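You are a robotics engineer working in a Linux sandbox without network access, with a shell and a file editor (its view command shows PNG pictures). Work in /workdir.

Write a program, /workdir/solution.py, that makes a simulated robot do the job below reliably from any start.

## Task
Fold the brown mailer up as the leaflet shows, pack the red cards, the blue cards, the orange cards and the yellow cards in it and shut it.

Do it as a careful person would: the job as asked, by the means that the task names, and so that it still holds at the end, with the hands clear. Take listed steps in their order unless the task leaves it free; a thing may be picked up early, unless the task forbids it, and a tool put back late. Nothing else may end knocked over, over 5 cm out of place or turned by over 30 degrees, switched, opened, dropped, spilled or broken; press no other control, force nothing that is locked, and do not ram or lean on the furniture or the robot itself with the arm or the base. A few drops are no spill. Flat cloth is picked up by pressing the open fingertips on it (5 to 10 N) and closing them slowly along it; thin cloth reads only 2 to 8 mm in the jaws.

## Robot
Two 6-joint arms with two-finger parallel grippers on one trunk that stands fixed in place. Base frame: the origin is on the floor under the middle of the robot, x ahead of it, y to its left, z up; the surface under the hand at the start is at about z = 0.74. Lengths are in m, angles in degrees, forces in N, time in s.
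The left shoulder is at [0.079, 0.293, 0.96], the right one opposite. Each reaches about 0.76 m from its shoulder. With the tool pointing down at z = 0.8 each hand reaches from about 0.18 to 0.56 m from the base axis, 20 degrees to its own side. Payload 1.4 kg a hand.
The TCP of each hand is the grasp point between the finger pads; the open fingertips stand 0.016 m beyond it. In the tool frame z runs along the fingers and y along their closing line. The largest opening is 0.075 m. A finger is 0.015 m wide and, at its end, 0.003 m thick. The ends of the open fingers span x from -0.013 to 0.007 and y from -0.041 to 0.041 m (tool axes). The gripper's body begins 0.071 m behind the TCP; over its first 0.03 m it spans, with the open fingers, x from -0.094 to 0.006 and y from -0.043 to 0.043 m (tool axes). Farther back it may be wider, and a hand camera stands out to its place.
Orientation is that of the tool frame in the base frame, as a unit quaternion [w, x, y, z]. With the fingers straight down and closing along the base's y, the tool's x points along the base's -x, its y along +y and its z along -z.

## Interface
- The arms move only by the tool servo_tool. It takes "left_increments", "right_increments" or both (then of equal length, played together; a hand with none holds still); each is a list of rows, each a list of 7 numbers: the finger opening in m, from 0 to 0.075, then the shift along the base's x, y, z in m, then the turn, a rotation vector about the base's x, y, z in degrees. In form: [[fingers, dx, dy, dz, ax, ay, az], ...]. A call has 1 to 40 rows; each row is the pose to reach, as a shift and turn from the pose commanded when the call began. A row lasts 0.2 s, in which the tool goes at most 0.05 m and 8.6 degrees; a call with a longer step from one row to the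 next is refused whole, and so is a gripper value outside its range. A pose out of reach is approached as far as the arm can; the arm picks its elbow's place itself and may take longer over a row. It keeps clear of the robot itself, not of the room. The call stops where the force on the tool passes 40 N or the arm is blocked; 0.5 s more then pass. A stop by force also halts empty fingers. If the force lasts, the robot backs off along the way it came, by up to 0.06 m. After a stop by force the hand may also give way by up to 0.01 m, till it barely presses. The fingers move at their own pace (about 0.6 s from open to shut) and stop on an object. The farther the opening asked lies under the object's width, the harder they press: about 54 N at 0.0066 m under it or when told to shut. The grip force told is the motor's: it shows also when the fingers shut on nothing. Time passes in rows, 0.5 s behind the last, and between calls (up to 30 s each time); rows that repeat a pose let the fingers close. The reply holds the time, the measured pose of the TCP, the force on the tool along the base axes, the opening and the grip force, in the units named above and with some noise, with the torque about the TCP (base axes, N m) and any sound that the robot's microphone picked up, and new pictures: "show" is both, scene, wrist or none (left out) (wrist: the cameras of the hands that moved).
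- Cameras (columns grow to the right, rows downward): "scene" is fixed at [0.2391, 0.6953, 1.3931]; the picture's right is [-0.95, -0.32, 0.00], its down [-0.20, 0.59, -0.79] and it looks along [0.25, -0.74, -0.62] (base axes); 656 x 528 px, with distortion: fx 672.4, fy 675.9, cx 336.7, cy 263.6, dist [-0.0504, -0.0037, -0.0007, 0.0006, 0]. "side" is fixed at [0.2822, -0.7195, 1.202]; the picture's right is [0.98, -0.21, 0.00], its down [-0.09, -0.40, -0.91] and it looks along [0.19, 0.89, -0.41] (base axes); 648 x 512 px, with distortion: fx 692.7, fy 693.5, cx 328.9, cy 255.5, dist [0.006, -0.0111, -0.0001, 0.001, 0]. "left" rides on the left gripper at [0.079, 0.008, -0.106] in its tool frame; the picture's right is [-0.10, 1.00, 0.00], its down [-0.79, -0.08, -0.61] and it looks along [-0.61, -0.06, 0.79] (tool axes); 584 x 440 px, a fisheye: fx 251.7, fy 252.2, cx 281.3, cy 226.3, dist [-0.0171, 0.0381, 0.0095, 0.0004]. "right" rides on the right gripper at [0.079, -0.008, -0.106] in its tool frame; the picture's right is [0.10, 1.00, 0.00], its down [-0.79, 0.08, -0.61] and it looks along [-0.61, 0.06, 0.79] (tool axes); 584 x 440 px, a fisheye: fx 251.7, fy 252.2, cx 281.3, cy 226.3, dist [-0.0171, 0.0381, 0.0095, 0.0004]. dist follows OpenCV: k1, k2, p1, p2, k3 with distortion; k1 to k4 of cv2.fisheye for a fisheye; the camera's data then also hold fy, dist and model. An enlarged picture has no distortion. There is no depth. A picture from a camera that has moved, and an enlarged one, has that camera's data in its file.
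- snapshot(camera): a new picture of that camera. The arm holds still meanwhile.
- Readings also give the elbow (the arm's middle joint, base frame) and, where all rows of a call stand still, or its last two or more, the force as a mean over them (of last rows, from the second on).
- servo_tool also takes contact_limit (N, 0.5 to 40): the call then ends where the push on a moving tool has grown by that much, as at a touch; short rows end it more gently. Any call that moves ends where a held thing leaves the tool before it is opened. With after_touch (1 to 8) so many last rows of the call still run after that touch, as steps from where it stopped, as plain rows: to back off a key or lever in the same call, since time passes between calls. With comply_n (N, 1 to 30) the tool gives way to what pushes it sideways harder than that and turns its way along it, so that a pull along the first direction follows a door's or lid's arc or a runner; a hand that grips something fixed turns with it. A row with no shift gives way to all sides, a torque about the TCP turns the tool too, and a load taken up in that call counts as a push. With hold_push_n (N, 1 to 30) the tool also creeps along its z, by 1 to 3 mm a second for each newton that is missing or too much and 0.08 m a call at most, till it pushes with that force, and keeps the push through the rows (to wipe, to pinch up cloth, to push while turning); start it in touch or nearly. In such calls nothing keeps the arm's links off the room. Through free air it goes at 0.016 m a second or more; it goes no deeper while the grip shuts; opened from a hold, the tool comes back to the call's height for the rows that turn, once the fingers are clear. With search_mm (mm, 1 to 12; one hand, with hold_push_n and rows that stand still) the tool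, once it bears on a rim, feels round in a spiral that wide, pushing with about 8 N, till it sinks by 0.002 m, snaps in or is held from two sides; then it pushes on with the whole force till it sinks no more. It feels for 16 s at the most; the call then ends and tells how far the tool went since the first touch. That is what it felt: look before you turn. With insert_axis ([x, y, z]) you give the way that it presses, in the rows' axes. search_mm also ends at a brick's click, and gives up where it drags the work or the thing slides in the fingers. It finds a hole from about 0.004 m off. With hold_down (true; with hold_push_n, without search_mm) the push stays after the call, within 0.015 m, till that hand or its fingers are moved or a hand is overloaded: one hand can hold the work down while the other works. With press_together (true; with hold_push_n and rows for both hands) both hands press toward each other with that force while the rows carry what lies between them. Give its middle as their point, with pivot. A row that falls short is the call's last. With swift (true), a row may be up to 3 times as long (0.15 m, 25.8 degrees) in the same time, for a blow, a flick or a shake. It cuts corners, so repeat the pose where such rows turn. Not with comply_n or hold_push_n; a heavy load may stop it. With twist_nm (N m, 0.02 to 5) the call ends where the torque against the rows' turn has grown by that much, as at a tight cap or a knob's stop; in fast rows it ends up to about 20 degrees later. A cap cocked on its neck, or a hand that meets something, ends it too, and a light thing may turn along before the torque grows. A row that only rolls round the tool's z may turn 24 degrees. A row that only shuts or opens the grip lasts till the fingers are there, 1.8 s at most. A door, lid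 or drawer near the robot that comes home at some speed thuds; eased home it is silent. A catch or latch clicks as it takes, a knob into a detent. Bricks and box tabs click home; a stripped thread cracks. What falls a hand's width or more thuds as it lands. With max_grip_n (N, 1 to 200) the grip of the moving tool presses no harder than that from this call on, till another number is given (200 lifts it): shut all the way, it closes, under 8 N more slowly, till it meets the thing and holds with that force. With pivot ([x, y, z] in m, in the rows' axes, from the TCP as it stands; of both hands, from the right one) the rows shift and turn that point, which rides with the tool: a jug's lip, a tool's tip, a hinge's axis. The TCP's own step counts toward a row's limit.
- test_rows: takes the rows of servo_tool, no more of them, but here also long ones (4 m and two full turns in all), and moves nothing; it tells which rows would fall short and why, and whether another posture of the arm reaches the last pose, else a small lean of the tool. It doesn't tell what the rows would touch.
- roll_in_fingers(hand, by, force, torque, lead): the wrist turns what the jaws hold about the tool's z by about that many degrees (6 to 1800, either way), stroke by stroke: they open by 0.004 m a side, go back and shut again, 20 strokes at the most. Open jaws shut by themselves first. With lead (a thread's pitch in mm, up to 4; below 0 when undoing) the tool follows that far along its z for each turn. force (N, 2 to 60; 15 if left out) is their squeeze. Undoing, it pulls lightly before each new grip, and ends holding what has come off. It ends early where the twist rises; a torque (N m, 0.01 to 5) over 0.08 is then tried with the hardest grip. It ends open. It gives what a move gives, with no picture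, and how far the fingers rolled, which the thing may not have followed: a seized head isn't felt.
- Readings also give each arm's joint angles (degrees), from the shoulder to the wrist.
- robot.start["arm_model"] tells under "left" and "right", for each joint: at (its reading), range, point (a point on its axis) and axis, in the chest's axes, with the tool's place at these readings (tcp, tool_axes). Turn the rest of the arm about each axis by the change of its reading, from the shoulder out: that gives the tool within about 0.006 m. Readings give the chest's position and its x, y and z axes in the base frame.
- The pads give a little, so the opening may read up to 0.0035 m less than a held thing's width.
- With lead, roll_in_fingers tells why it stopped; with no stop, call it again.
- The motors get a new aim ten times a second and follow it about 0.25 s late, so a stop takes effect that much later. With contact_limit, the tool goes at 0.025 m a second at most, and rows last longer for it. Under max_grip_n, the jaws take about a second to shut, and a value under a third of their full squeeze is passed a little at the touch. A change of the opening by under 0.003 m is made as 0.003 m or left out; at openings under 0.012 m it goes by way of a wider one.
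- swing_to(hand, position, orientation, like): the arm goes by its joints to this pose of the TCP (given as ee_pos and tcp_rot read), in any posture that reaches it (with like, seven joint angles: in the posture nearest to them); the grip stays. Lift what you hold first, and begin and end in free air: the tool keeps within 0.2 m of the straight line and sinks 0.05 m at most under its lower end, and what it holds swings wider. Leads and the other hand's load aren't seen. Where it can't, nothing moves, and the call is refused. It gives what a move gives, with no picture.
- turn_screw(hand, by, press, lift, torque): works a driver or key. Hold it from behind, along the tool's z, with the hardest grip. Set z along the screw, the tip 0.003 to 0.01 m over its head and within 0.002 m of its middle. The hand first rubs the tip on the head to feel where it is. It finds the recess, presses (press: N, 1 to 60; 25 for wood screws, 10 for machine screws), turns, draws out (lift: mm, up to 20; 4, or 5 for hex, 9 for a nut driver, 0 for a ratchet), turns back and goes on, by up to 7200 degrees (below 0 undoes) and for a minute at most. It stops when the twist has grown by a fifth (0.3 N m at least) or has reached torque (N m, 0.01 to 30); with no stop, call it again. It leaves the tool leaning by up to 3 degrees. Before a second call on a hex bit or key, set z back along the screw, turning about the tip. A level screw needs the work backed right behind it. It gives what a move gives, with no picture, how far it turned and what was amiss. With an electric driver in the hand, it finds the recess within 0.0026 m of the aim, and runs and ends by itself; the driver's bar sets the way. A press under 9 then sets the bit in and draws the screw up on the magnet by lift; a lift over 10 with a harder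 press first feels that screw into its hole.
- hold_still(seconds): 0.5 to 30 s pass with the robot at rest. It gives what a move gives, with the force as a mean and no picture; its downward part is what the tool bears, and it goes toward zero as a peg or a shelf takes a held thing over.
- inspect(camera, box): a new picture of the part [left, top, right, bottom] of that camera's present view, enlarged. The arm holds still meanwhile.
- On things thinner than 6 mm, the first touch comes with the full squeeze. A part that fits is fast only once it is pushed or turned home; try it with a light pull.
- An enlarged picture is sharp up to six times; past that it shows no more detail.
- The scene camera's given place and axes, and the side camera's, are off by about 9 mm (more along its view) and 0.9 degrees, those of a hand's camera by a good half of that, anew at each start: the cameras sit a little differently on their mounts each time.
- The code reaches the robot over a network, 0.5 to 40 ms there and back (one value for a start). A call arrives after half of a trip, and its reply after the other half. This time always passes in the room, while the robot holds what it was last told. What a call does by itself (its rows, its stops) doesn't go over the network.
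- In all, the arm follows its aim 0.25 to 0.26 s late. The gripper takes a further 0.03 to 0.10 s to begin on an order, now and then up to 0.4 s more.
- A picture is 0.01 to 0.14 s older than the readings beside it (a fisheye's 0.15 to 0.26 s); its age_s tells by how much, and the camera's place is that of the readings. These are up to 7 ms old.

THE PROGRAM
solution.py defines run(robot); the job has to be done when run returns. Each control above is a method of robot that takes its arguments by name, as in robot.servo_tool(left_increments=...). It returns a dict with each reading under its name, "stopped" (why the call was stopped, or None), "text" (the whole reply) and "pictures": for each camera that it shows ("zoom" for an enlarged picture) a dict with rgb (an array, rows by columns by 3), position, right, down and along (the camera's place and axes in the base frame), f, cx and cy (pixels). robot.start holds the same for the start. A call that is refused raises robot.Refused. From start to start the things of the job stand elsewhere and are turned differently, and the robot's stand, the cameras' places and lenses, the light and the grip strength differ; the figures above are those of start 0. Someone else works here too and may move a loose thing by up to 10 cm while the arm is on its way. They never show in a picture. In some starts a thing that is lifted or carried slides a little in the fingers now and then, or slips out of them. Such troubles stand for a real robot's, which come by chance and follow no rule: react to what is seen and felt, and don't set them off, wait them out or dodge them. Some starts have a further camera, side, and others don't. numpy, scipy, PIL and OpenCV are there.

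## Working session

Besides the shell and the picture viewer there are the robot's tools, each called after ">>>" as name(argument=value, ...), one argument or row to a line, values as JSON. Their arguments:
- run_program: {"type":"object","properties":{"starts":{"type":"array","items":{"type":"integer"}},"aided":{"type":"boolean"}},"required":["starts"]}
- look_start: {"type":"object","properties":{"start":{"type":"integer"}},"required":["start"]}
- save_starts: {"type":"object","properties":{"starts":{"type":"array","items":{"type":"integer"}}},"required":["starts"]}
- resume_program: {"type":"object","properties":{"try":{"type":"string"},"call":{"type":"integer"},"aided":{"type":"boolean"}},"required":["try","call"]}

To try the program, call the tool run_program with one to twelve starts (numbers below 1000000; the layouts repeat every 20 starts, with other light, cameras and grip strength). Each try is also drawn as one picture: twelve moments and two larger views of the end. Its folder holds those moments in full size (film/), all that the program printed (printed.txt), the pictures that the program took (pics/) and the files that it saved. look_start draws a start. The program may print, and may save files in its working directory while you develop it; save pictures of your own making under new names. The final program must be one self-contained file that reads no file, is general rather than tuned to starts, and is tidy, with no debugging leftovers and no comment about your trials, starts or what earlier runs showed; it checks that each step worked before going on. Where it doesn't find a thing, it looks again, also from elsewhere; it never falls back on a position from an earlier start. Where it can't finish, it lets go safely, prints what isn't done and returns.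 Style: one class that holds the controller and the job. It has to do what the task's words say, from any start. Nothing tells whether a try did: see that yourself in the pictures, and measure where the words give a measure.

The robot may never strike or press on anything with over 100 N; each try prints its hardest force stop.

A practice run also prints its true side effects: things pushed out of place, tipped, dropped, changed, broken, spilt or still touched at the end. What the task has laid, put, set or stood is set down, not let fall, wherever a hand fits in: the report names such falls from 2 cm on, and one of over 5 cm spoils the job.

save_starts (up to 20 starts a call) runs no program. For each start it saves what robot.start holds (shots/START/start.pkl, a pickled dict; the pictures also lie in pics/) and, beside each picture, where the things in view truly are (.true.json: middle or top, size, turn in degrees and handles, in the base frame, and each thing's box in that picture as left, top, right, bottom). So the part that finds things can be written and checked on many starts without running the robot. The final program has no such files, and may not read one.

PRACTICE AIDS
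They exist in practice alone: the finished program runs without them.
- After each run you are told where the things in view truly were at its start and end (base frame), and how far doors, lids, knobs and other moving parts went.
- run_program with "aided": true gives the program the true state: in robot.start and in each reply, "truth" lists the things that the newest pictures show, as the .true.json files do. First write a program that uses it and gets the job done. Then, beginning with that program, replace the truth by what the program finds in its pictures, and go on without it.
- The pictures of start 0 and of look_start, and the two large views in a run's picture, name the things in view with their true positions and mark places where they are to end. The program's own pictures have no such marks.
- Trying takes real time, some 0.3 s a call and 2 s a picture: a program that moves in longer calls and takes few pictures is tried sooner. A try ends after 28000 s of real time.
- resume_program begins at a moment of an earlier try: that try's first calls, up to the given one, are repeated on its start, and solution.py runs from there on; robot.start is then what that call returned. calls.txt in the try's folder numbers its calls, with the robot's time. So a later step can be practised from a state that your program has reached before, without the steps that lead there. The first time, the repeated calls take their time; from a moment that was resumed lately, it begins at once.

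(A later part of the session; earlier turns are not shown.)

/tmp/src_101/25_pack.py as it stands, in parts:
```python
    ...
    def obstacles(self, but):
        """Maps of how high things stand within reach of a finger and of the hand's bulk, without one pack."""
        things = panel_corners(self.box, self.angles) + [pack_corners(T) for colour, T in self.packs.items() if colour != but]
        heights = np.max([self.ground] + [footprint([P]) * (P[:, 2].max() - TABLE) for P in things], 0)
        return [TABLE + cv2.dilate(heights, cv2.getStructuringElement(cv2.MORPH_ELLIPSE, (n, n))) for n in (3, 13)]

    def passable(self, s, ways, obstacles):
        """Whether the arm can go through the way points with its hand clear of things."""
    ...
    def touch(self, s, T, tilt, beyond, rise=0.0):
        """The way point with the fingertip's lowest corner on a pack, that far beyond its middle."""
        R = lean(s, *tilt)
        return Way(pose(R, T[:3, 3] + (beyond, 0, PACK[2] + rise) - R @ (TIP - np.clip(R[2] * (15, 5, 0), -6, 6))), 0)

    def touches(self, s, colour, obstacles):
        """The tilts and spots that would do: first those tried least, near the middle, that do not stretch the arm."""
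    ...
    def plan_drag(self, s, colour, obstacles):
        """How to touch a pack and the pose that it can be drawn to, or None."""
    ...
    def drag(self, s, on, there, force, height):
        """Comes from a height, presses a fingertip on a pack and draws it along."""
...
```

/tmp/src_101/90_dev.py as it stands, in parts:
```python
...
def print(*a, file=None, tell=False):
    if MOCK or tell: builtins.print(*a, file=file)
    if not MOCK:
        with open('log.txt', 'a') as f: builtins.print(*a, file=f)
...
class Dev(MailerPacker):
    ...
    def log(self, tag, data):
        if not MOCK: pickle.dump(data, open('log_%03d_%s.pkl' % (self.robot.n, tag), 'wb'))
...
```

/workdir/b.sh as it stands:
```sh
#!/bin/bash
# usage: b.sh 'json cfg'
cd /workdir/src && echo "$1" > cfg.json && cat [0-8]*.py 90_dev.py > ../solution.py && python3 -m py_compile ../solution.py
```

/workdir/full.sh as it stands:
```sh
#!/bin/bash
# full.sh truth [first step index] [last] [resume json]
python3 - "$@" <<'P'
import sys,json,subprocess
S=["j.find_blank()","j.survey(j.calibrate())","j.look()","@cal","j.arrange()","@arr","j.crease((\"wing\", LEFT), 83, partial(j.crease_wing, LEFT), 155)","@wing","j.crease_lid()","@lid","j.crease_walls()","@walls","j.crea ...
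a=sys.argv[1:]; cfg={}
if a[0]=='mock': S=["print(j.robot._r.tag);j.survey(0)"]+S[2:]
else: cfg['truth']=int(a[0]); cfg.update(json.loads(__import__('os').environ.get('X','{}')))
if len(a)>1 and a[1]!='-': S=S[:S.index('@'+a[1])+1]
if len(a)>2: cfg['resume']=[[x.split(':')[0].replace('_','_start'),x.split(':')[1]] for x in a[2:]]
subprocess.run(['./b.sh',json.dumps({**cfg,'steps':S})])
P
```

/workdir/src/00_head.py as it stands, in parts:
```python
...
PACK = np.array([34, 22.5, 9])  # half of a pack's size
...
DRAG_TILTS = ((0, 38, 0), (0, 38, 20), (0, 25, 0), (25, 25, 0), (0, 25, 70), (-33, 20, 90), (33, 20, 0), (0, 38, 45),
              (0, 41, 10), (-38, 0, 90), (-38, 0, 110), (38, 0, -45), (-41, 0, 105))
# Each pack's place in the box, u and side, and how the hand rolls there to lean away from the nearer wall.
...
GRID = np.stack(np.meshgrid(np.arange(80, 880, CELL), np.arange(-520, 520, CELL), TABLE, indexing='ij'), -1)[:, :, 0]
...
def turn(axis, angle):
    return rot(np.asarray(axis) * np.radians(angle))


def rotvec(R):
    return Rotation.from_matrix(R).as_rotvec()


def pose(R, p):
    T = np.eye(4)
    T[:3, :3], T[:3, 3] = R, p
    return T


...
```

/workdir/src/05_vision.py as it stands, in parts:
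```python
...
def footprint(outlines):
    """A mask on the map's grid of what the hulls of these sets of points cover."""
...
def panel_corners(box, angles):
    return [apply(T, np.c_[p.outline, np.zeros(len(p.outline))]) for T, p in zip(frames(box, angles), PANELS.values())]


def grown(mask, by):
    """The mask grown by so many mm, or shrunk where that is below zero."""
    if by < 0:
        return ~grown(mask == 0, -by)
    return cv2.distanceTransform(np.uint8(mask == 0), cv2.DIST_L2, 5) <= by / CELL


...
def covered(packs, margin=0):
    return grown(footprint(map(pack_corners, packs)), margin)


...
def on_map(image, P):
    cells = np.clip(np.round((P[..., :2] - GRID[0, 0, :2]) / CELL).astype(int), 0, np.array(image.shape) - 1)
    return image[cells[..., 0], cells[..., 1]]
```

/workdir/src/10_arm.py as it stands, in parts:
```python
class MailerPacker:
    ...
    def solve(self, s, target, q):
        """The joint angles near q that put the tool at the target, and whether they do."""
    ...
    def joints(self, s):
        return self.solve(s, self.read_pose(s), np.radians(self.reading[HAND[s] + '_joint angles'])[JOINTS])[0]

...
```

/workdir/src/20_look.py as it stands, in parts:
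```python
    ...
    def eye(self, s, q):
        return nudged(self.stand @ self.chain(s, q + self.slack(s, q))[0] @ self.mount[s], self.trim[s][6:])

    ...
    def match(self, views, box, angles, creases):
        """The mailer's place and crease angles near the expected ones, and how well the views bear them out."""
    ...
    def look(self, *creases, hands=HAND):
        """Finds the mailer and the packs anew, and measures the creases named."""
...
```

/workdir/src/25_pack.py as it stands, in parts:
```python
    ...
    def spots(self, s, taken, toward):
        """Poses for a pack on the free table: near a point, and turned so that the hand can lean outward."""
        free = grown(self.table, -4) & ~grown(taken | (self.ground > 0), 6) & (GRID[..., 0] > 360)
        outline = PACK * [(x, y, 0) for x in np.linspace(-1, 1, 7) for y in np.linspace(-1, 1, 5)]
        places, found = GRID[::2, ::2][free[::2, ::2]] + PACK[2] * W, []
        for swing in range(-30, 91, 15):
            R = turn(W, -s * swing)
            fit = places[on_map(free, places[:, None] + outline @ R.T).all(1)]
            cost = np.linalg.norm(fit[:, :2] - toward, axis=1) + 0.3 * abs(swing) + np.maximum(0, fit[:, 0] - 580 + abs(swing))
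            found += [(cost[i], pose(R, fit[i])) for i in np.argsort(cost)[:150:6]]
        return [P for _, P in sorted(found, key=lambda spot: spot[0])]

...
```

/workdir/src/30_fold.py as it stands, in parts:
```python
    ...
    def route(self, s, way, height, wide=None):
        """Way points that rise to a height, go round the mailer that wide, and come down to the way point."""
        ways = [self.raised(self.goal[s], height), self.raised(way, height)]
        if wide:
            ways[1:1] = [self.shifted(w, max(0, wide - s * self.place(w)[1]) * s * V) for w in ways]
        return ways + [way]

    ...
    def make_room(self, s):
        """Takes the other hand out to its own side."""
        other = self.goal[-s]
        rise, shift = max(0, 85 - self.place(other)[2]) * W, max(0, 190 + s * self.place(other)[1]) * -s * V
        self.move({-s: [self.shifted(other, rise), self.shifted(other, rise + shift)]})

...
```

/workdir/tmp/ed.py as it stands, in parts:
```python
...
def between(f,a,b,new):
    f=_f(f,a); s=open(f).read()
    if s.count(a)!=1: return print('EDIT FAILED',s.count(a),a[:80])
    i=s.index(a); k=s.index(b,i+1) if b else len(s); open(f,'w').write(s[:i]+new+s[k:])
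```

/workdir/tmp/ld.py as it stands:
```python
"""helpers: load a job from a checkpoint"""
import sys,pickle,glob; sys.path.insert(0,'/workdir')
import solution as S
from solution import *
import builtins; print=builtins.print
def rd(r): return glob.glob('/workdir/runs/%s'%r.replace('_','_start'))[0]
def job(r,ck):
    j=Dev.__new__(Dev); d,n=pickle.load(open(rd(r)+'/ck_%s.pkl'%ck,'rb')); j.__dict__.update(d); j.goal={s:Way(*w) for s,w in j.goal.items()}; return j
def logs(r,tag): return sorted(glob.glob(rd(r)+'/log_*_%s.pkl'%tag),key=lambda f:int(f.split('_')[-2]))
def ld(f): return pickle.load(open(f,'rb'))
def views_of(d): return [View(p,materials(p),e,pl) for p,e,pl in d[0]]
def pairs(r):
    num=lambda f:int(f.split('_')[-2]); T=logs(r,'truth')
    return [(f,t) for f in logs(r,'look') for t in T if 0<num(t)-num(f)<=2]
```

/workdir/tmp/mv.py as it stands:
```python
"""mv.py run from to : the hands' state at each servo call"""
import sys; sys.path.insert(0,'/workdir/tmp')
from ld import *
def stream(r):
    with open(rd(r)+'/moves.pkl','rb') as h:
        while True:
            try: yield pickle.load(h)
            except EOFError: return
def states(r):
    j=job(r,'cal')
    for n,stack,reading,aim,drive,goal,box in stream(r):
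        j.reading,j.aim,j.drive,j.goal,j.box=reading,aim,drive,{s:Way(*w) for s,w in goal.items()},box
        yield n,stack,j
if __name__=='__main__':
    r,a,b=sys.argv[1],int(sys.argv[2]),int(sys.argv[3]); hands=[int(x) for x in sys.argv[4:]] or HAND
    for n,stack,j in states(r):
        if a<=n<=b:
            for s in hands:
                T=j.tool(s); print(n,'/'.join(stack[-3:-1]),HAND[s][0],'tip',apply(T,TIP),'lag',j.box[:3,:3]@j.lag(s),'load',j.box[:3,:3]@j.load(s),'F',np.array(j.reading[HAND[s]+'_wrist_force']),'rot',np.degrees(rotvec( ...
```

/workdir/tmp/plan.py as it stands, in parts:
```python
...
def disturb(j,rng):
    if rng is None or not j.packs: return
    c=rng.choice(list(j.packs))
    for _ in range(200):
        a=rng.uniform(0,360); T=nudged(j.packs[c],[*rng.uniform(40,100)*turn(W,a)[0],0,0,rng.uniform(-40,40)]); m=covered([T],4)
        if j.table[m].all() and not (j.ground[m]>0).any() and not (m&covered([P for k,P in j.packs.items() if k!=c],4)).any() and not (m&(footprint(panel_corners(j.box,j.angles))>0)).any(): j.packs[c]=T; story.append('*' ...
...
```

```bash
cd /workdir && for r in 101 121; do grep -E '^(shift|pick|grasp|opening|plan|drag|WARN|left|STOP|inside|NOTE|FORCE)' runs/102_start$r/log.txt | cut -c1-110 | tr '\n' ';'; echo; echo; done; awk '$2>1095 && $2<1330' runs/101_start101/calls.txt | awk '{printf "%s:%s%s ", $1, $2, substr($4,1,2)}'; ls runs/101_start101/pics | grep png | awk -F_ '$1>50 && $1<125 || $1>570 && $1<705' | sed 's/.png//' | tr '\n' ' '
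```

```text
shift red [446.2 151. ] [648. 216.] 0.0;pick red 1 30 [0.3 1.1];grasp 74 [-0.2  0.9  0. ];opening 44.6;opening 44.6;shift blue [ 444.9 -248.4] [ 568. -320.] 0.0;pick blue -1 22 [1.4 3. ];grasp 74 [ 0.6 -0.   1.6];opening 44.6;opening 44.6;NOTE 507 ['heard: click, click'];NOTE 539 ['heard: click, click'];pick red 1 28 [-2.5 -0.1];grasp 74 [ 1.3 -1.5  0.4];opening 44.6;opening 44.6;WARN moved red [644. 218.] [431.  12.] #563;inside ('red', [33.0, 33.0], -1);pick blue -1 22 [ 1.4 -0.2];grasp 74 [-1.4  0.6 -1.6];opening 0.0;WARN moved blue [ 562. -320.] [ 630. -330.] #582;pick blue -1 22 [-0.3  2. ];grasp 59 [-0.2 -1.7  0.5];opening 44.7;opening 44.7;inside ('red', [34.0, 34.0], 1) ('blue', [36.0, -36.0], 0);pick orange 1 22 [-0.7  0.4];grasp 74 [2.4 0.2 0.1];opening 44.6;opening 44.6;WARN moved orange [555. 210.] [378.  17.] #626;inside ('red', [33.0, 36.0], 1) ('blue', [35.0, -34.0], 0) ('orange', [-27.0, 33.0], -1);pick yellow -1 22 [0.3 1.1];grasp 74 [-2.1 -0.7 -1.5];opening 44.5;opening 44.5;WARN moved yellow [ 532. -224.] [384. -75.] #649;inside ('red', [34.0, 34.0], 1) ('blue', [35.0, -36.0], 0) ('orange', [-27.0, 32.0], 0) ('yellow', [-23.0, -38;

shift red [445.8 151.1] [648. 216.] 0.0;pick red 1 30 [0.7 1.3];grasp 74 [-1.4  0.5  0.5];opening 44.6;opening 44.6;shift blue [ 446.6 -247.3] [ 576. -304.] 0.0;pick blue -1 22 [0.1 1.6];grasp 74 [ 0.3  1.3 -0.3];opening 44.6;opening 44.6;NOTE 488 ['heard: click, click'];NOTE 517 ['heard: click, click'];pick red 1 28 [-2.4  0. ];grasp 74 [ 0.3 -0.7  1.2];opening 0.0;WARN moved red [644. 216.] [715. 229.] #535;plan red [715.2 228.7] [635.3 230.5] ((-38, 0, 110), 3);plan red [713.7 229.6] [633.7 230.5] ((-38, 0, 110), 3);drag red;pick red 1 22 [-1.1  0.1];grasp 74 [ 0.9 -1.1  2. ];opening 44.6;opening 44.6;WARN moved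 red [634. 233.] [434.  23.] #561;inside ('red', [34.0, 34.0], -2);pick blue -1 22 [1.9 1.3];grasp 74 [-0.9  0.3  0.8];opening 44.6;opening 44.6;inside ('red', [34.0, 33.0], -2) ('blue', [32.0, -39.0], 0);pick orange 1 22 [ 0.9 -0.2];grasp 74 [ 0.9 -0.7 -0.8];opening 44.6;opening 44.6;WARN moved orange [555. 211.] [372.  28.] #607;inside ('red', [33.0, 34.0], -2) ('blue', [32.0, -38.0], 0) ('orange', [-27.0, 38.0], -1);pick yellow -1 22 [0.8 2.7];grasp 74 [2.  0.2 1.4];opening 44.6;opening 44.6;inside ('red', [33.0, 34.0], -1) ('blue', [32.0, -38.0], 0) ('orange', [-27.0, 37.0], 0) ('yellow', [-28.0, -3;

549:1095.2se 550:1096.6se 551:1098.3se 552:1101.5se 553:1103.6se 554:1107.4se 555:1107.5sn 556:1107.5sn 557:1107.5sn 558:1109.8se 559:1113.2se 560:1113.2sn 561:1115.1se 562:1116.2se 563:1122.6se 564:1125.0se 565:1128.5se 566:1128.6sn 567:1128.6sn 568:1128.7sn 569:1133.4se 570:1136.6se 571:1136.6sn 572:1139.5se 573:1140.8se 574:1143.0se 575:1147.1se 576:1147.2sn 577:1149.1se 578:1149.2sn 579:1151.2se 580:1151.2sn 581:1154.2se 582:1154.2sn 583:1156.0se 584:1156.0sn 585:1160.2se 586:1160.2sn 587:1162.2se 588:1162.2sn 589:1164.2se 590:1164.2sn 591:1167.2se 592:1167.2sn 593:1169.0se 594:1169.0sn 595:1172.8se 596:1172.8sn 597:1172.9sn 598:1172.9sn 599:1174.6se 600:1177.8se 601:1177.8sn 602:1180.7se 603:1182.1se 604:1184.3se 605:1188.5se 606:1188.6sn 607:1190.5se 608:1190.6sn 609:1192.5se 610:1192.6sn 611:1195.5se 612:1195.6sn 613:1197.3se 614:1197.4sn 615:1201.6se 616:1201.6sn 617:1203.6se 618:1203.6sn 619:1205.6se 620:1205.6sn 621:1208.6se 622:1208.6sn 623:1210.4se 624:1210.4sn 625:1214.1se 626:1214.2sn 627:1214.2sn 628:1214.3sn 629:1219.2se 630:1222.3se 631:1222.4sn 632:1225.2se 633:1226.6se 634:1228.8se 635:1233.0se 636:1233.0sn 637:1235.0se 638:1235.0sn 639:1237.0se 640:1237.1sn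 641:1240.0se 642:1240.1sn 643:1241.8se 644:1241.9sn 645:1246.1se 646:1246.1sn 647:1248.1se 648:1248.1sn 649:1250.1se 650:1250.1sn 651:1253.1se 652:1253.1sn 653:1254.9se 654:1254.9sn 655:1258.6se 656:1258.6sn 657:1258.7sn 658:1258.7sn 659:1263.3se 660:1266.4se 661:1266.5sn 662:1269.3se 663:1270.7se 664:1271.6se 665:1273.9se 666:1278.0se 667:1278.1sn 668:1280.1se 669:1280.1sn 670:1282.1se 671:1282.1sn 672:1285.1se 673:1285.1sn 674:1286.9se 675:1286.9sn 676:1291.1se 677:1291.1sn 678:1293.1se 679:1293.1sn 680:1295.1se 681:1295.1sn 682:1298.1se 683:1298.1sn 684:1299.9se 685:1299.9sn 686:1303.5se 687:1303.5sn 688:1303.6sn 689:1303.6sn 690:1308.1se 691:1311.3se 692:1311.3sn 693:1314.2se 694:1315.5se 695:1317.7se 696:1321.8se 697:1321.9sn 698:1323.8se 699:1323.9sn 700:1325.8se 701:1325.9sn 702:1328.8se 703:1328.9sn 052_right 054_right 057_right 059_right 061_right 062_scene 065_left 066_right 067_scene 071_left 086_left 087_right 088_scene 091_right 112_left 113_right 114_scene 597_left 598_right 599_scene 602_left 608_left 609_right 610_scene 613_right 618_left 620_left 622_left 624_left 626_left 628_right 630_right 632_right 634_right 636_right 638_left 639_right 640_scene 643_right 648_left 650_left 652_left 654_left 656_left 658_right 660_right 662_right 664_right 666_right 668_left 669_right 670_scene 673_right 678_left 680_left 682_left 684_left 686_left 688_right 690_right 692_right 694_right 696_right 698_left 699_right 700_scene 703_right 
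```

```bash
cd /workdir && python3 - <<'P'
import glob,re,numpy as np
seen=set()
for f in sorted(glob.glob('runs/*/log.txt')):
    L=open(f).read().split('\n')
    for i,l in enumerate(L):
        m=re.match(r'WARN moved (\w+) \[(.*?)\] \[(.*?)\] #(\d+)',l)
        if m:
            a,b=[np.array(x.split(),float) for x in m.groups()[1:3]]
            if 30<np.linalg.norm(a-b)<115 and not any(x.startswith('inside') for x in L[i:i+3]):
                print(f[5:-8].replace('start',''),m[1][0],a.astype(int),b.astype(int),int(np.linalg.norm(b-[79,293*np.sign(b[1])])),m[4],[x[:11] for x in L[i-2:i] if x.startswith(('open','drag','pick'))][-1:],end=' | ')
P
cat > tmp/rch.py <<'P'
import sys; sys.path.insert(0,'/workdir/tmp')
from ld import *
j=job('102_101','side2'); print(np.degrees(j.arm[1]['range']).T)
for tilt in DRAG_TILTS[-5:]+((-43,0,90),(-43,0,100),(-50,0,98),(-60,0,98)):
    for m in(20,10):
        for x in range(640,800,2):
            T=pose(np.eye(3),[x,199,749]); q,ok=j.solve(1,j.touch(1,T,tilt,0).pose,j.joints(1) if x==640 else q); lo,hi=j.arm[1]['range'].T
            if not ok or (np.minimum(q-lo,hi-q)<np.radians([6,6,m,6,6,6])).any(): break
        print(tilt,m,x,np.degrees(q).round(),end=' | ')
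    print()
P
python3 tmp/rch.py
```

```text
096_33 o [546 215] [565 189] 497 149 [] | 096_35 r [405 290] [463 285] 384 954 [] | 096_36 b [ 426 -307] [ 337 -284] 258 99 ['opening 0.0'] | 097_34 b [ 436 -187] [ 377 -203] 311 655 ['drag blue ['] | 097_44 r [384 216] [420 226] 347 99 ['opening 0.3'] | 098_48 b [ 574 -231] [ 610 -302] 531 654 ['opening 0.0'] | 098_51 b [ 539 -126] [592 -52] 566 683 ['opening 0.0'] | 098_52 r [644 204] [709 249] 631 641 ['drag red [7'] | 098_52 r [643 204] [709 249] 631 656 ['drag red [7'] | 098_52 r [647 202] [716 253] 638 701 ['drag red [7'] | 099_51 r [468 330] [498 331] 420 65 [] | 099_51 r [496 342] [526 344] 449 181 [] | 099_57 r [538 323] [623 317] 544 134 [] | 100_72 o [583 266] [496 259] 418 625 ['opening 0.0'] | 102_101 b [ 562 -320] [ 630 -330] 552 582 ['opening 0.0'] | 102_107 r [404 178] [436 153] 383 61 [] | 102_115 r [571 241] [639 303] 560 426 [] | 102_116 y [ 574 -241] [ 591 -292] 512 465 [] | 102_117 y [ 515 -125] [ 567 -157] 506 634 ['opening 73.'] | 102_121 r [644 216] [715 229] 639 535 ['opening 0.0'] | [[-148.  -88.    2.  -88.    2. -118.]
 [ 173.  118.  175.   88.  178.  118.]]
(0, 41, 10) 20 720 [ 8. 85. 19. 35. 89. -1.] | (0, 41, 10) 10 722 [ 8. 84. 21. 34. 89. -1.] | 
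(-38, 0, 90) 20 732 [ 14.  86.  21.  36.  99. -79.] | (-38, 0, 90) 10 734 [ 14.  92.   9.  42.  99. -79.] | 
(-38, 0, 110) 20 750 [ 10.  91.  12.  40.  84. -98.] | (-38, 0, 110) 10 750 [ 10.  91.  12.  40.  84. -98.] | 
(38, 0, -45) 20 680 [-1. 87. 17. 47. 64. 51.] | (38, 0, -45) 10 682 [-1. 83. 25. 43. 64. 51.] | 
(-41, 0, 105) 20 758 [ 11.  91.  14.  35.  87. -93.] | (-41, 0, 105) 10 760 [ 11.  85.  26.  29.  87. -93.] | 
(-43, 0, 90) 20 750 [ 14.  90.  16.  32. 100. -80.] | (-43, 0, 90) 10 752 [ 14.  92.  12.  34.  99. -80.] | 
(-43, 0, 100) 20 760 [ 12.  88.  21.  28.  91. -89.] | (-43, 0, 100) 10 762 [ 12.  94.   9.  34.  91. -89.] | 
(-50, 0, 98) 20 780 [ 12.  91.  18.  20.  93. -87.] | (-50, 0, 98) 10 782 [ 12.  98.   5.  27.  93. -87.] | 
(-60, 0, 98) 20 798 [ 12.  90.  30.   0.  93. -88.] | (-60, 0, 98) 10 798 [ 12.  90.  30.   0.  93. -88.] | 
```

```bash
cd /workdir && cat > tmp/t1.py <<'P'
import sys; sys.path.insert(0,'/workdir/tmp')
from ld import *
j=job('102_101','side2'); j.note=print
T=pose(turn(W,87),[738,199,749]); j.packs['red']=T; ob=j.obstacles('red')
print('where',on_map(j.table,T[:3,3]),on_map(j.ground,T[:3,3]),'touches',j.touches(1,'red',ob),'plan',j.plan_drag(1,'red',ob))
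im=np.full(j.table.shape+(3,),255,np.uint8); im[j.table]=(200,235,200); im[j.ground>0]=np.uint8(np.clip(200-j.ground[j.ground>0],0,255))[:,None]
im[footprint(panel_corners(j.box,j.angles))>0]=(90,130,170)
for c,P in j.packs.items(): im[covered([P])]={'red':(0,0,255),'blue':(255,0,0),'orange':(0,140,255),'yellow':(0,210,210)}[c]
im=cv2.resize(im[::-1,::-1],(572,440),interpolation=0)
cv2.imwrite('/workdir/tmp/m1.png',np.vstack([np.hstack([im,cv2.imread('/workdir/runs/101_start101/pics/624_left.png')]),np.hstack([cv2.imread('/workdir/runs/101_start101/pics/091_right.png')[:,:572],cv2.imread('/workdir/runs/101_start101/pics/634_right.png')])]))
P
python3 tmp/t1.py
```

```text
where True 0.0 touches [] plan None
```

View /workdir/tmp/m1.png

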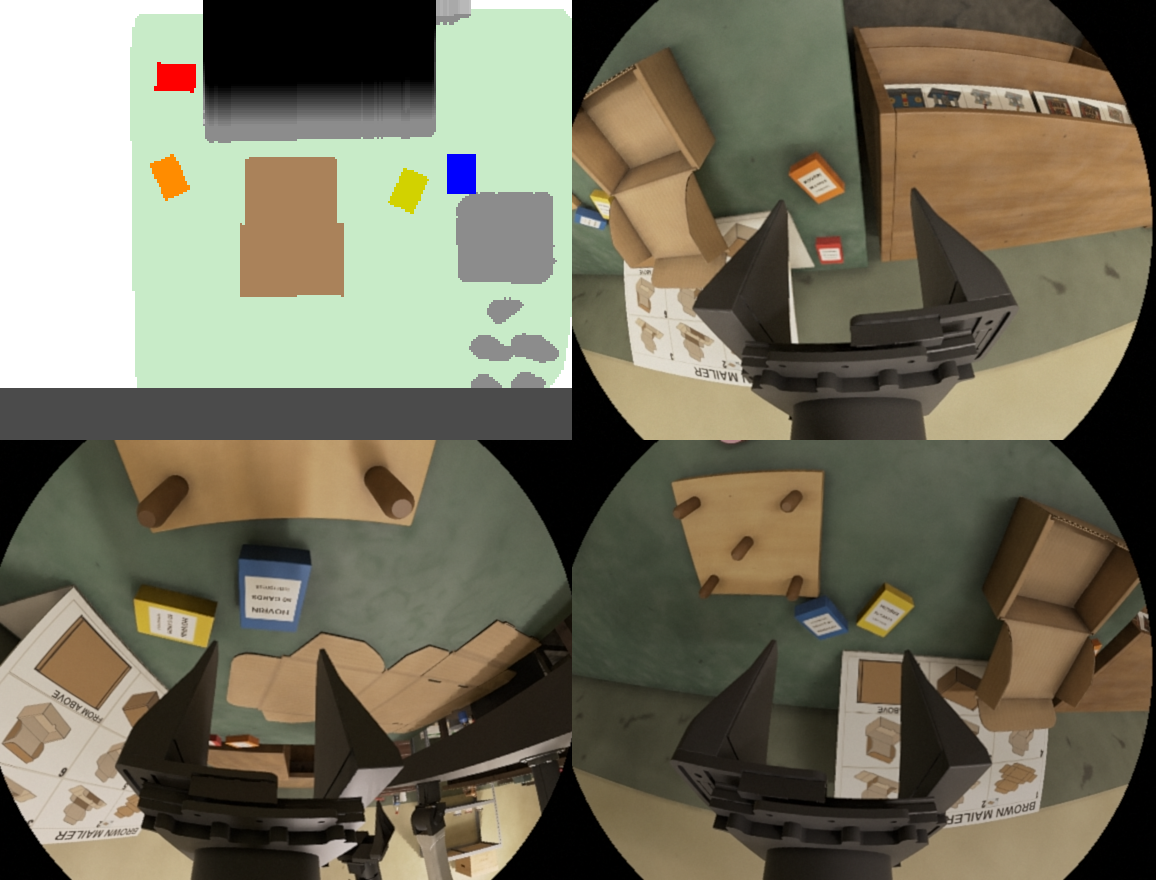

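```bash
cd /workdir && python3 - <<'P'
import sys; sys.path.insert(0,'tmp'); from ed import *
sub('H',"(38, 0, -45), (-41, 0, 105))","(38, 0, -45), (-41, 0, 105), (41, 0, -75), (35, 22, -40),\n              (-35, 22, 70), (-40, -8, 120))")
between('P','        free = grown(self.table, -4)','            found += [','''        free = grown(self.table, -4) & ~grown(taken | grown(self.ground, 4), 6) & (GRID[..., 0] > 360)
        tight = sum(grown(self.ground, margin) for margin in (14, 18, 22))
        outline = PACK * [(x, y, 0) for x in np.linspace(-1, 1, 7) for y in np.linspace(-1, 1, 5)]
        places, found = GRID[::2, ::2][free[::2, ::2]] + PACK[2] * W, []
        for swing in range(-30, 91, 15):
            R = turn(W, -s * swing)
            fit = places[on_map(free, places[:, None] + outline @ R.T).all(1)]
            cost = np.linalg.norm(fit[:, :2] - toward, axis=1) + 0.3 * abs(swing) + np.maximum(0, fit[:, 0] - 580 + abs(swing))
            cost += 12 * on_map(tight, fit[:, None] + outline @ R.T).max(1)
''')
P
./full.sh 0; cat > tmp/t1.py <<'P'
import sys; sys.path.insert(0,'/workdir/tmp')
from ld import *
j=job('102_101','side2'); j.note=lambda *a:0
for x,y,a in((738,199,87),(750,199,87),(760,220,40),(720,185,0),(750,240,80)):
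    T=pose(turn(W,a),[x,y,749]); j.packs['red']=T; ob=j.obstacles('red'); p=j.plan_drag(1,'red',ob)
    print(x,y,a,'touches',j.touches(1,'red',ob),'plan',p and (p[0],p[1][:2,3]))
P
python3 tmp/t1.py; sed -i 's/rng.uniform(-40,40)/rng.uniform(-90,90)/' tmp/plan.py; ./full.sh mock; (timeout 560 python3 tmp/plan.py 0,1,2,3,4,5,6,7,8,9 > tmp/p1.txt 2>&1 &) ; timeout 560 python3 tmp/plan.py 10,11,12,13,14,15,16,17,18,19 > tmp/p2.txt 2>&1; sleep 5; cat tmp/p1.txt tmp/p2.txt
```

```text
738 199 87 touches [((41, 0, -75), 3), ((41, 0, -75), -5), ((41, 0, -75), -12), ((35, 22, -40), -12)] plan (((41, 0, -75), 3), array([633.1, 204.5]))
750 199 87 touches [((41, 0, -75), -12)] plan None
760 220 40 touches [] plan None
720 185 0 touches [((41, 0, -75), 3), ((41, 0, -75), -5), ((35, 22, -40), 3), ((35, 22, -40), -5), ((41, 0, -75), -12), ((35, 22, -40), -12)] plan (((41, 0, -75), 3), array([640., 185.]))
750 240 80 touches [((-40, -8, 120), 3), ((-41, 0, 105), 3), ((-40, -8, 120), -5), ((-41, 0, 105), -5), ((-38, 0, 110), 3), ((-38, 0, 110), -5), ((-41, 0, 105), -12), ((-40, -8, 120), -12), ((-38, 0, 110), -12), ((-35, 22, 70), -5), ((-35, 22, 70), -12), ((41, 0, -75), -12)] plan (((-40, -8, 120), 3), array([627.8, 195.5]))
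solution.py:1053: RuntimeWarning: divide by zero encountered in scalar divide
  self.note('inside', *[(c, T[:2, 3].round().tolist(), round(np.degrees(np.arctan(-T[0, 0] / T[1, 0])))) for c, T in self.packed.items()])
0 0 dy so sy sb sr / /
1 0 sb sr / /
2 0 sb / / dr
3 0 sr sb / /
4 0 sy sr / / do
5 0 sb sr / /
6 0 sr sb / /
7 0 so dy sy sr / / sb
8 0 sb sr / /
9 0 sy so sb / / dr so dr
solution.py:1053: RuntimeWarning: divide by zero encountered in scalar divide
  self.note('inside', *[(c, T[:2, 3].round().tolist(), round(np.degrees(np.arctan(-T[0, 0] / T[1, 0])))) for c, T in self.packed.items()])
10 0 sy so sr sb / /
11 0 sr / / dy
12 0 / / dr dy
13 0 sb sr sy / /
14 0 db sb / / dy
15 0 sb sr / / so dy
16 0 sy sb sr / / do
17 0 / / db so dy
18 0 do so sr / / so dy
19 0 sr sb / / do do
```

```bash
cd /workdir && cat b.sh; grep 'checkpoint side2' runs/102_start101/log.txt; cat > src/x1.txt <<'P'
def go(tilt, x, y):
    T = j.packs['red']; goal = pose(T[:3, :3], [x, y, 749]); ob = j.obstacles('red'); j.make_room(1)
    for b in (3, -5, -12):
        if j.passable(1, j.route(1, j.touch(1, T, tilt, b, 10), 150) + [j.touch(1, goal, tilt, b, 10)], ob):
            j.drag(1, j.touch(1, T, tilt, b), j.touch(1, goal, tilt, b), 5, 150); j.look(); P = j.packs['red']
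            return print(tilt, b, T[:2, 3], (x, y), P[:2, 3], np.degrees(rotvec(P[:3, :3])[2]).round(), tell=True)
    print(tilt, 'no way', T[:2, 3], tell=True)
for tilt in DRAG_TILTS[-4:]:
    go((-38, 0, 110), 728, 232)
    go(tilt, 645, 225)
P
./b.sh '{"truth":0,"resume":[["102_start101","side2"]],"steps":["@side2","<x1.txt"]}'
```

```text
#!/bin/bash
# usage: b.sh 'json cfg'
cd /workdir/src && echo "$1" > cfg.json && cat [0-8]*.py 90_dev.py > ../solution.py && python3 -m py_compile ../solution.py
== checkpoint side2 call 546
```

>>> resume_program(
  try="102_start101",
  call=546,
)

```text
start 101: the program ran to its end; ended at 1231 s after 70 calls; force stops 0; side effects: none; picture: runs/107_start101/film.png
truly, at the start (base frame, m): brown mailer middle [0.238, -0.001, 0.741], turned -107.0 degrees; red cards middle [0.454, 0.152, 0.749], turned 26.0 degrees; brown mailer inside top [0.242, -0.002, 0.743], turned -107.0 degrees; blue cards middle [0.455, -0.247, 0.749], turned -8.0 degrees; orange cards middle [0.562, 0.211, 0.749], turned 115.0 degrees; yellow cards middle [0.541, -0.224, 0.749], turned 65.0 degrees; pink ticket roll middle [0.26, -0.432, 0.755], turned -15.0 degrees; pink ticket roll middle [0.322, -0.388, 0.755], turned 10.0 degrees; pink ticket roll middle [0.188, -0.433, 0.755], turned -65.0 degrees; pink ticket roll middle [0.256, -0.358, 0.755], turned -40.0 degrees; peg stand middle [0.447, -0.39, 0.767], turned -90.0 degrees; pink ticket roll middle [0.184, -0.36, 0.755], turned -90.0 degrees; brown mailer left inner wall middle [0.291, 0.178, 0.741], turned to 0.0 degrees (shut 90.0, open 0.0); brown mailer left wall top middle [0.282, 0.148, 0.741], turned to 0.0 degrees (shut 90.0, open 0.0); brown mailer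 left front ear middle [0.184, 0.139, 0.741], turned to -0.0 degrees (shut 90.0, open 0.0); brown mailer right inner wall middle [0.184, -0.18, 0.741], turned to 0.0 degrees (shut 90.0, open 0.0)
truly, at the end (base frame, m): brown mailer middle [0.414, -0.011, 0.742], turned -90.0 degrees; red cards middle [0.655, 0.231, 0.749], turned 91.0 degrees; brown mailer inside top [0.418, -0.011, 0.743], turned -90.0 degrees; blue cards middle [0.571, -0.32, 0.749], turned -90.0 degrees; orange cards middle [0.562, 0.211, 0.749], turned 115.0 degrees; yellow cards middle [0.541, -0.224, 0.749], turned 65.0 degrees; brown mailer left wall top middle [0.414, 0.079, 0.799], turned to 95.0 degrees (shut 90.0, open 0.0); brown mailer right wall top middle [0.415, -0.102, 0.799], turned to 92.6 degrees (shut 90.0, open 0.0); brown mailer left outer wall middle [0.414, 0.082, 0.771], turned to 89.6 degrees (shut 90.0, open 0.0); brown mailer right outer wall middle [0.415, -0.105, 0.771], turned to 89.5 degrees (shut 90.0, open 0.0); brown mailer left inner wall middle [0.414, 0.076, 0.77], turned to 85.3 degrees (shut 90.0, open 0.0); brown mailer right inner wall middle [0.415, -0.098, 0.771], turned to 86.7 degrees (shut 90.0, open 0.0); brown mailer left back ear middle [0.45, 0.079, 0.77], turned to 89.6 degrees (shut 90.0, open 0.0); brown mailer right back ear middle [0.451, -0.101, 0.77], turned to 89.6 degrees (shut 90.0, open 0.0); brown mailer left lid wing middle [0.534, 0.071, 0.839], turned to 90.1 degrees (shut 90.0, open 0.0); brown mailer right lid wing middle [0.535, -0.091, 0.839], turned to 95.4 degrees (shut 90.0, open 0.0)
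truly, parts that move: brown mailer left inner wall turns from 90 (shut) to 0 (open) degrees: 0 at the start, 0 to 106.5 on the way, 85.3 at the end; brown mailer left wall top turns from 90 (shut) to 0 (open) degrees: 0 at the start, 0 to 98.2 on the way, 95 at the end; brown mailer left front ear turns from 90 (shut) to 0 (open) degrees: -0 at the start, -24.7 to 154.2 on the way, 89.6 at the end; brown mailer right inner wall turns from 90 (shut) to 0 (open) degrees: 0 at the start, 0 to 109.9 on the way, 86.7 at the end; brown mailer right back ear turns from 90 (shut) to 0 (open) degrees: 0 at the start, -5.4 to 158.4 on the way, 89.6 at the end; brown mailer right lid wing turns from 90 (shut) to 0 (open) degrees: 0 at the start, 0 to 159.6 on the way, 95.4 at the end; brown mailer left outer wall turns from 90 (shut) to 0 (open) degrees: 0 at the start, -0.1 to 89.8 on the way, 89.6 at the end; brown mailer left back ear turns from 90 (shut) to 0 (open) degrees: 0 at the start, -5.4 to 154.2 on the way, 89.6 at the end
(-38, 0, 110) 3 [646.1 217.8] (728, 232) [729.9 232.5] 1.0
(41, 0, -75) 3 [729.9 232.5] (645, 225) [643.1 225.3] 0.0
(-38, 0, 110) 3 [643.1 225.3] (728, 232) [731.1 235.1] 1.0
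(35, 22, -40) -5 [731.1 235.1] (645, 225) [647.8 224.4] -180.0
(-38, 0, 110) 3 [647.8 224.4] (728, 232) [729.8 234.9] 0.0
(-35, 22, 70) no way [729.8 234.9]
(-38, 0, 110) 3 [729.8 234.9] (728, 232) [729.8 234.6] 0.0
(-40, -8, 120) 3 [729.8 234.6] (645, 225) [647.9 229.8] 1.0
END call 616 t 1231
```

```bash
cd /workdir && python3 - <<'P'
import sys; sys.path.insert(0,'tmp'); from ed import *
sub('H',"(41, 0, -75), (35, 22, -40),\n              (-35, 22, 70), (-40, -8, 120))","(41, 0, -75), (35, 22, -40),\n              (-40, -8, 120))")
P
./full.sh 0; grep -E -B1 -A2 'STOP' runs/102_start103/log.txt | cut -c1-260; for d in runs/102_start*; do echo -n "${d#runs/102_start}: "; grep -E '^FORCE' $d/log.txt | sed 's/FORCE//; s/[][,\x27.]//g; s/move play//' | tr -s ' ' | tr '\n' ';'; echo; done; python3 tmp/sm.py 102 | cut -c1-420
```

```text
NOTE 239 ['stopped in row 5 (right hand): the force on the tool passed its limit at 40 N (the readings are from after the stop); the commanded pose is now the measured one']
STOPS 239 servo_tool ['stops so far: 1, the hardest at 40 N'] stopped in row 5 (right hand): the force on the tool passed its limit at 40 N (the readings are from after the stop); the commanded pose is now the measured one
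STOPPED stopped in row 5 (right hand): the force on the tool passed its limit at 40 N (the readings are from after the stop); the commanded pose is now the measured one
settle 14.8 3.3
#246 look 0.68 [392.  -48.5] -1.3 back 70 lid -71 flap 67 beL -2 wL 93 beR -1 wR 95 {back lid flap beL wL beR wR}
101: 
103: 
107: 
112: 
113: 
114: 
115: 
116: 
117: 
118: 
119: 
121: 
101: <still 61.5> <calibration [12, 11] 6.2> . |cal=58| shift:r Pr . shift:b Pb .. |arr=136| wL11 wL99 |wing=178| flap68 wR11 wR93 |lid=248| back74 front16 front24 front80 . iL14 settle(3.7,4.8) iR14 |walls=366| feL93 beL95 feR93 beR97 |ears=470| front87 lid-73 |side1=515| lid-73 |side2=546| Pr <WARN moved red [644. 218.] [431.  12.] #563> . Pb settle(2.5,5.0) op0.0 <WARN moved blue [ 562. -320.] [ 630. -330.] #582> 
103: <still 47.4> <calibration [11, 11] 5.4> . |cal=58| shift:r Pr . shift:b Pb .. |arr=104| wL11 wL97 |wing=145| flap69 wR11 wR98 |lid=216| back73 STOP#239(right 40 N ) back70 front15 front24 front86 iL14 iR14 |walls=329| feL88 beL94 feR94 beR93 |ears=444| front87 lid-74 |side1=483| lid-73 |side2=519| Pr <WARN moved red [493. 193.] [430. -40.] #538> . Pb . Po settle(2.4,5.3) <WARN moved orange [559. 113.] [366. -31.
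107: <still 69.3> <calibration [12, 12] 7.9> . |cal=58| shift:r <WARN moved red [404. 178.] [436. 153.] #61> Pr(MOVED 32 -24) settle(4.5,5.9) settle(5.9,5.0) . shift:y Py .. |arr=104| wL10 wL98 |wing=149| flap69 wR10 wR91 |lid=220| back74 front11 front20 front84 iL15 iR14 |walls=319| feL90 beL93 feR92 beR93 |ears=433| front87 lid-74 |side1=476| lid-73 |side2=510| Pr <WARN moved red [598. 224.] [418.  15.] #529> . Pb 
112: <still 70.1> <calibration [12, 12] 7.6> . |cal=58| .. |arr=77| wL0 settle(3.6,4.9) wL12 wL98 |wing=139| flap70 . wR11 wR92 |lid=223| . back73 front16 front25 front82 iL14 iR14 |walls=335| feL91 beL92 feR91 beR94 |ears=442| front86 lid-73 |side1=483| lid-73 |side2=513| drag:r . drag:o . drag:r .. drag:r . Pr settle(3.6,5.4) <WARN moved red [514. 264.] [426. 105.] #606> . Pb . Po <WARN moved orange [429. 259.] [36
113: <still -41.6> <still -33.0> <still -34.9> <still -34.1> <SETBACK 210 j.survey(j.calibrate()) the flat blank is not to be seen>
114: <still 62.3> <calibration [12, 12] 5.7> . |cal=58| shift:b Pb <WARN moved blue [ 576. -200.] [ 564. -200.] #78> . shift:r Pr .. |arr=120| wL10 wL96 |wing=164| flap66 wR10 wR98 |lid=234| back31 . back76 . front10 front19 front89 iL13 iR13 |walls=377| feL88 beL94 feR91 beR96 |ears=490| front86 lid-74 |side1=534| lid-73 |side2=566| Pr settle(7.2,6.2) <WARN moved red [494. 224.] [449.  32.] #585> . Pb . Po . drag:y 
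115: <still 65.4> <calibration [10, 9] 6.4> . |cal=58| shift:b Pb . shift:r Pr .. |arr=107| wL0 wL1 wL12 wL100 |wing=177| flap71 wR11 wR97 |lid=250| back74 front16 front25 front88 . iL14 iR14 |walls=363| feL90 <WARN moved red [571. 241.] [639. 303.] #426> beL93 feR94 beR91 |ears=485| front86 lid-75 |side1=525| lid-74 |side2=557| Pr <WARN moved red [640. 302.] [438. 116.] #581> . Pb . Po <WARN moved orange [521. 305.]
116: <still 95.3> <calibration [12, 12] 5.7> . |cal=58| shift:y Py . shift:b Pb . shift:r Pr .. |arr=131| wL10 wL101 |wing=173| flap64 wR11 wR92 |lid=248| back73 front11 front21 front82 iL13 iR13 |walls=349| feL95 beL91 feR94 <WARN moved yellow [ 574. -241.] [ 591. -292.] #465> beR93 |ears=465| front84 lid-74 |side1=511| lid-73 |side2=542| Pr <WARN moved red [525. 186.] [427. -20.] #559> . Pb . drag:o . Po <WARN move
117: <still 62.3> <calibration [12, 12] 6.0> . |cal=58| .. |arr=79| wL12 wL99 |wing=121| flap69 wR12 wR94 |lid=192| . back74 front15 front27 front82 iL6 iL12 iR14 |walls=319| feL92 beL91 feR93 beR94 |ears=442| front86 lid-73 |side1=484| lid-73 |side2=514| Pr <WARN moved red [535. 323.] [423. 113.] #533> . drag:b . Pb . shift:o Po . Po <WARN moved orange [431. 281.] [357. 113.] #606> . drag:y <WARN moved yellow [ 524.
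118: <still 50.4> <calibration [12, 11] 6.0> . |cal=58| drag:o . shift:r Pr settle(2.6,9.0) settle(9.0,10.1) settle(10.1,10.4) settle(10.4,7.7) .. |arr=110| wL7 wL100 |wing=151| flap69 wR9 wR95 |lid=231| . back74 . front10 front19 front86 iL1 iL11 iR12 |walls=372| feL86 feL97 beL91 feR94 beR96 |ears=529| front87 lid-73 |side1=574| lid-73 |side2=606| drag:o . drag:r . Pr <WARN moved red [539. 129.] [450. -15.] #654> .
119: <still 93.9> <calibration [12, 12] 4.9> . |cal=58| shift:r Pr . shift:y Py settle(2.8,5.2) settle(5.2,4.7) settle(4.7,5.8) . shift:b Pb .. |arr=140| wL12 wL93 |wing=185| flap60 settle(4.5,4.9) wR10 wR98 |lid=256| back74 . front12 front21 front83 iL12 iR14 |walls=361| feL87 beL94 feR90 beR93 |ears=480| front86 lid-75 |side1=522| lid-74 |side2=554| Pr <WARN moved red [558. 193.] [442.  67.] #574> . Pb . drag:o . P
121: <still 56.5> <calibration [12, 11] 5.6> . |cal=58| shift:r Pr . shift:b Pb .. |arr=137| wL11 wL100 |wing=176| flap69 wR11 wR93 |lid=248| back73 front11 front20 front83 iL12 iR12 |walls=344| feL91 beL93 feR92 beR94 |ears=456| front86 lid-74 |side1=495| lid-73 |side2=524| Pr op0.0 <WARN moved red [644. 216.] [715. 229.] #535> . drag:r . Pr <WARN moved red [634. 233.] [434.  23.] #561> . Pb . Po settle(4.0,5.7) <WA
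```

```bash
cd /workdir && python3 tmp/mv.py 102_103 235 241 -1 | cut -c1-230; grep -E '^(press|pinch)' runs/102_start103/log.txt | tr '\n' ';'; echo; python3 tmp/mv.py 102_103 249 256 -1 | cut -c1-230;  grep -nE 'settle (2.6|9.0)' -B6 -A6 runs/102_start118/log.txt | cut -c1-150 | head -30
```

```text
235 pinch_panel/make_room r tip [ 372.9 -216.4  887.3] lag [ 2.1 -0.6  2.7] load [-0.2 -0.5  1.3] F [-1.2 -0.2 -0.6] rot [0.3 0.8 0.4] q [  9.   4. 118.  37.  72. -42.] op 75.1
236 pinch_panel/pinch_up r tip [288.4 -82.8 753.5] lag [ 1.5 -0.5 -0.2] load [ -4.9 -57.2 132.6] F [-0.2 -0.4  1.1] rot [-0.2  0.3  0.1] q [ 40.  22. 132.  10.  75. -51.] op 75.1
237 pinch_up/settle r tip [289.8 -84.1 753.1] lag [0.1 0.9 0.2] load [-0.4  0.5 -0.3] F [0.5 0.6 0.3] rot [-0.2  0.2  0. ] q [ 39.  22. 132.  10.  75. -51.] op 75.1
238 pinch_panel/pinch_up r tip [282.  -89.3 739.2] lag [7.9 6.1 4.1] load [-1.2 -2.9 13.4] F [ 0.7  1.5 27.6] rot [-0.5  2.1 -0.2] q [ 39.  24. 133.   8.  74. -51.] op 74.9
239 pinch_panel/pinch_up r tip [292.7 -83.2 745.8] lag [ 1.8 -0.1 -2.3] load [ -1.4   2.  -30. ] F [0.2 0.7 2. ] rot [0.8 0.2 0.4] q [ 39.  24. 132.   7.  74. -52.] op 64.1
240 insist/back_off r tip [290.3 -85.1 746.3] lag [ 2.3  1.9 -0.4] load [ 0.6  0.8 -3.1] F [-1.4 -1.1  1.7] rot [-0.4  0.6  0.2] q [ 39.  23. 132.   8.  74. -52.] op 75.1
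241 insist/back_off r tip [ 282.8 -103.2  855.9] lag [8.4 7.6 5.6] load [ 22.7  31.1 -98.7] F [ 0.5  0.8 -2. ] rot [-1.5  1.8  0.1] q [ 37.   5. 124.  37.  74. -54.] op 75.1
pinch 59.0 50.0 18.6;pinch 59.8 55.6 23.7;pinch 65.3 60.8 31.9;pinch 60.5 54.7 30.1;pinch 65.5 50.8 30.3;pinch 65.5 54.9 34.7;
249 pinch_up/settle r tip [296.6 -81.4 752.7] lag [1.2 0.7 0.7] load [-0.4 -0.8  2.1] F [-1.3 -1.   0.3] rot [-0.1  0.4 -0.1] q [ 39.  23. 130.  10.  75. -51.] op 75.1
250 pinch_up/settle r tip [298.8 -80.4 753. ] lag [-0.9 -0.3  0.4] load [-0.2  0.1 -0.5] F [ 0.1  0.5 -0.1] rot [-0.1 -0.5  0.4] q [ 39.  23. 130.  10.  75. -52.] op 75.1
251 pinch_panel/pinch_up r tip [289.5 -85.4 739.2] lag [8.4 4.7 4.2] load [-1.2 -3.  13.6] F [ 4.8  0.3 27.1] rot [-0.6  1.9 -0.6] q [ 39.  25. 131.   9.  75. -51.] op 74.5
252 pinch_panel/pinch_up r tip [291.8 -86.4 739.6] lag [10.6  5.6  3.9] load [ -1.9   1.  -26.6] F [ 0.6  0.7 25.4] rot [-1.1  1.9 -0.6] q [ 39.  26. 131.   9.  75. -51.] op 65.3
253 pinch_panel/pinch_up r tip [309.7 -84.3 758.8] lag [0.6 3.3 3. ] load [-14.6   4.6 -43.2] F [-4.2  0.5 26.6] rot [-1.8 -1.   0.7] q [ 28.  50.  89.  60.  57. -64.] op 60.8
254 pinch_panel/pinch_up r tip [305.5 -84.  762.8] lag [ 4.9  3.  -1. ] load [  0.3   1.2 -28. ] F [-2.9 -0.5 28.3] rot [-1.5  0.4  0.5] q [ 28.  50.  89.  61.  56. -64.] op 73.3
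255 pinch_panel/pinch_up r tip [291.9 -78.7 788.7] lag [-1.6 -1.8 -0.7] load [ 14.8  13.5 -65.2] F [ 2.9  1.5 -0.2] rot [ 0.4 -0.5  0.1] q [ 37.  20. 123.  25.  70. -52.] op 74.9
256 look/park r tip [ 370.8 -212.   891.5] lag [ 1.3 -1.5 -1.5] load [ 25.1  45.9 -76.9] F [-3.2 -0.6 -1.2] rot [-0.3 -0.6  0.2] q [ 10.   3. 120.  36.  74. -40.] op 74.9
7-drag orange
8-#72 look 0.82 [ 343.2 -147.9] -2.1  {}
9-shift red [503.3  77.9] [672. 104.] 0.0
10-pick red 1 37 [ 0.1 -0.3]
11-grasp 59 [ 0.2 -0.8  1.3]
12-opening 44.7
13:settle 2.6 9.0
14:settle 9.0 10.1
15-settle 10.1 10.4
16-settle 10.4 7.7
17-opening 44.7
18-settle 8.0 1.3
19-#92 look 0.82 [ 343.2 -147.5] -2.1  {}
20-#101 look 0.82 [291.7 -70.2] -0.6  {}
--
168-#734 look 0.52 [418.7 -49.6] 5.1  {}
169-inside ('red', [35.0, 33.0], 0) ('blue', [35.0, -37.0], 0) ('orange', [-24.0, 35.0], -1) ('yellow', [-22.0, -35.0], 0)
170-== checkpoint packed call 738
171-  B lid -65/0.6(-2,3) -55/0.9(-4,3) -45/1.1(-6,4) -34/1.0(-6,3) -23/1.0(-9,2) -12/1.0(-10,1) 0/0.6(-6,1) 10/0.7(-4,-1) 17/0.7(-3,-2) 23/0.5(-3,-2)
172-#762 look 0.43 [396.4 -51.7] -22.2 lid 5 {lid}
173-settle 3.5 2.6
174:settle 2.6 4.3
175-settle 4.3 4.0
176-#772 look 0.35 [397.6 -50.5] -22.5 lid 5 {lid}
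177-  B lid 11/0.4(0,-0) 23/0.3(-2,-0) 33/0.8(-1,0) 46/1.0(0,-1) 58/0.8(-0,-2) 63/1.6(-1,-1) 71/1.3(2,-4) 78/1.5(1,-3)
178-#787 look 0.29 [399.6 -51. ] -24.2 lid 33 {lid}
179-[-2.7 -4.4 -1.9] [ 3.7  1.2 -1.9]
180-[ 1.5 -4.8  0.7] [ 4.6  1.9 -3.2]
```

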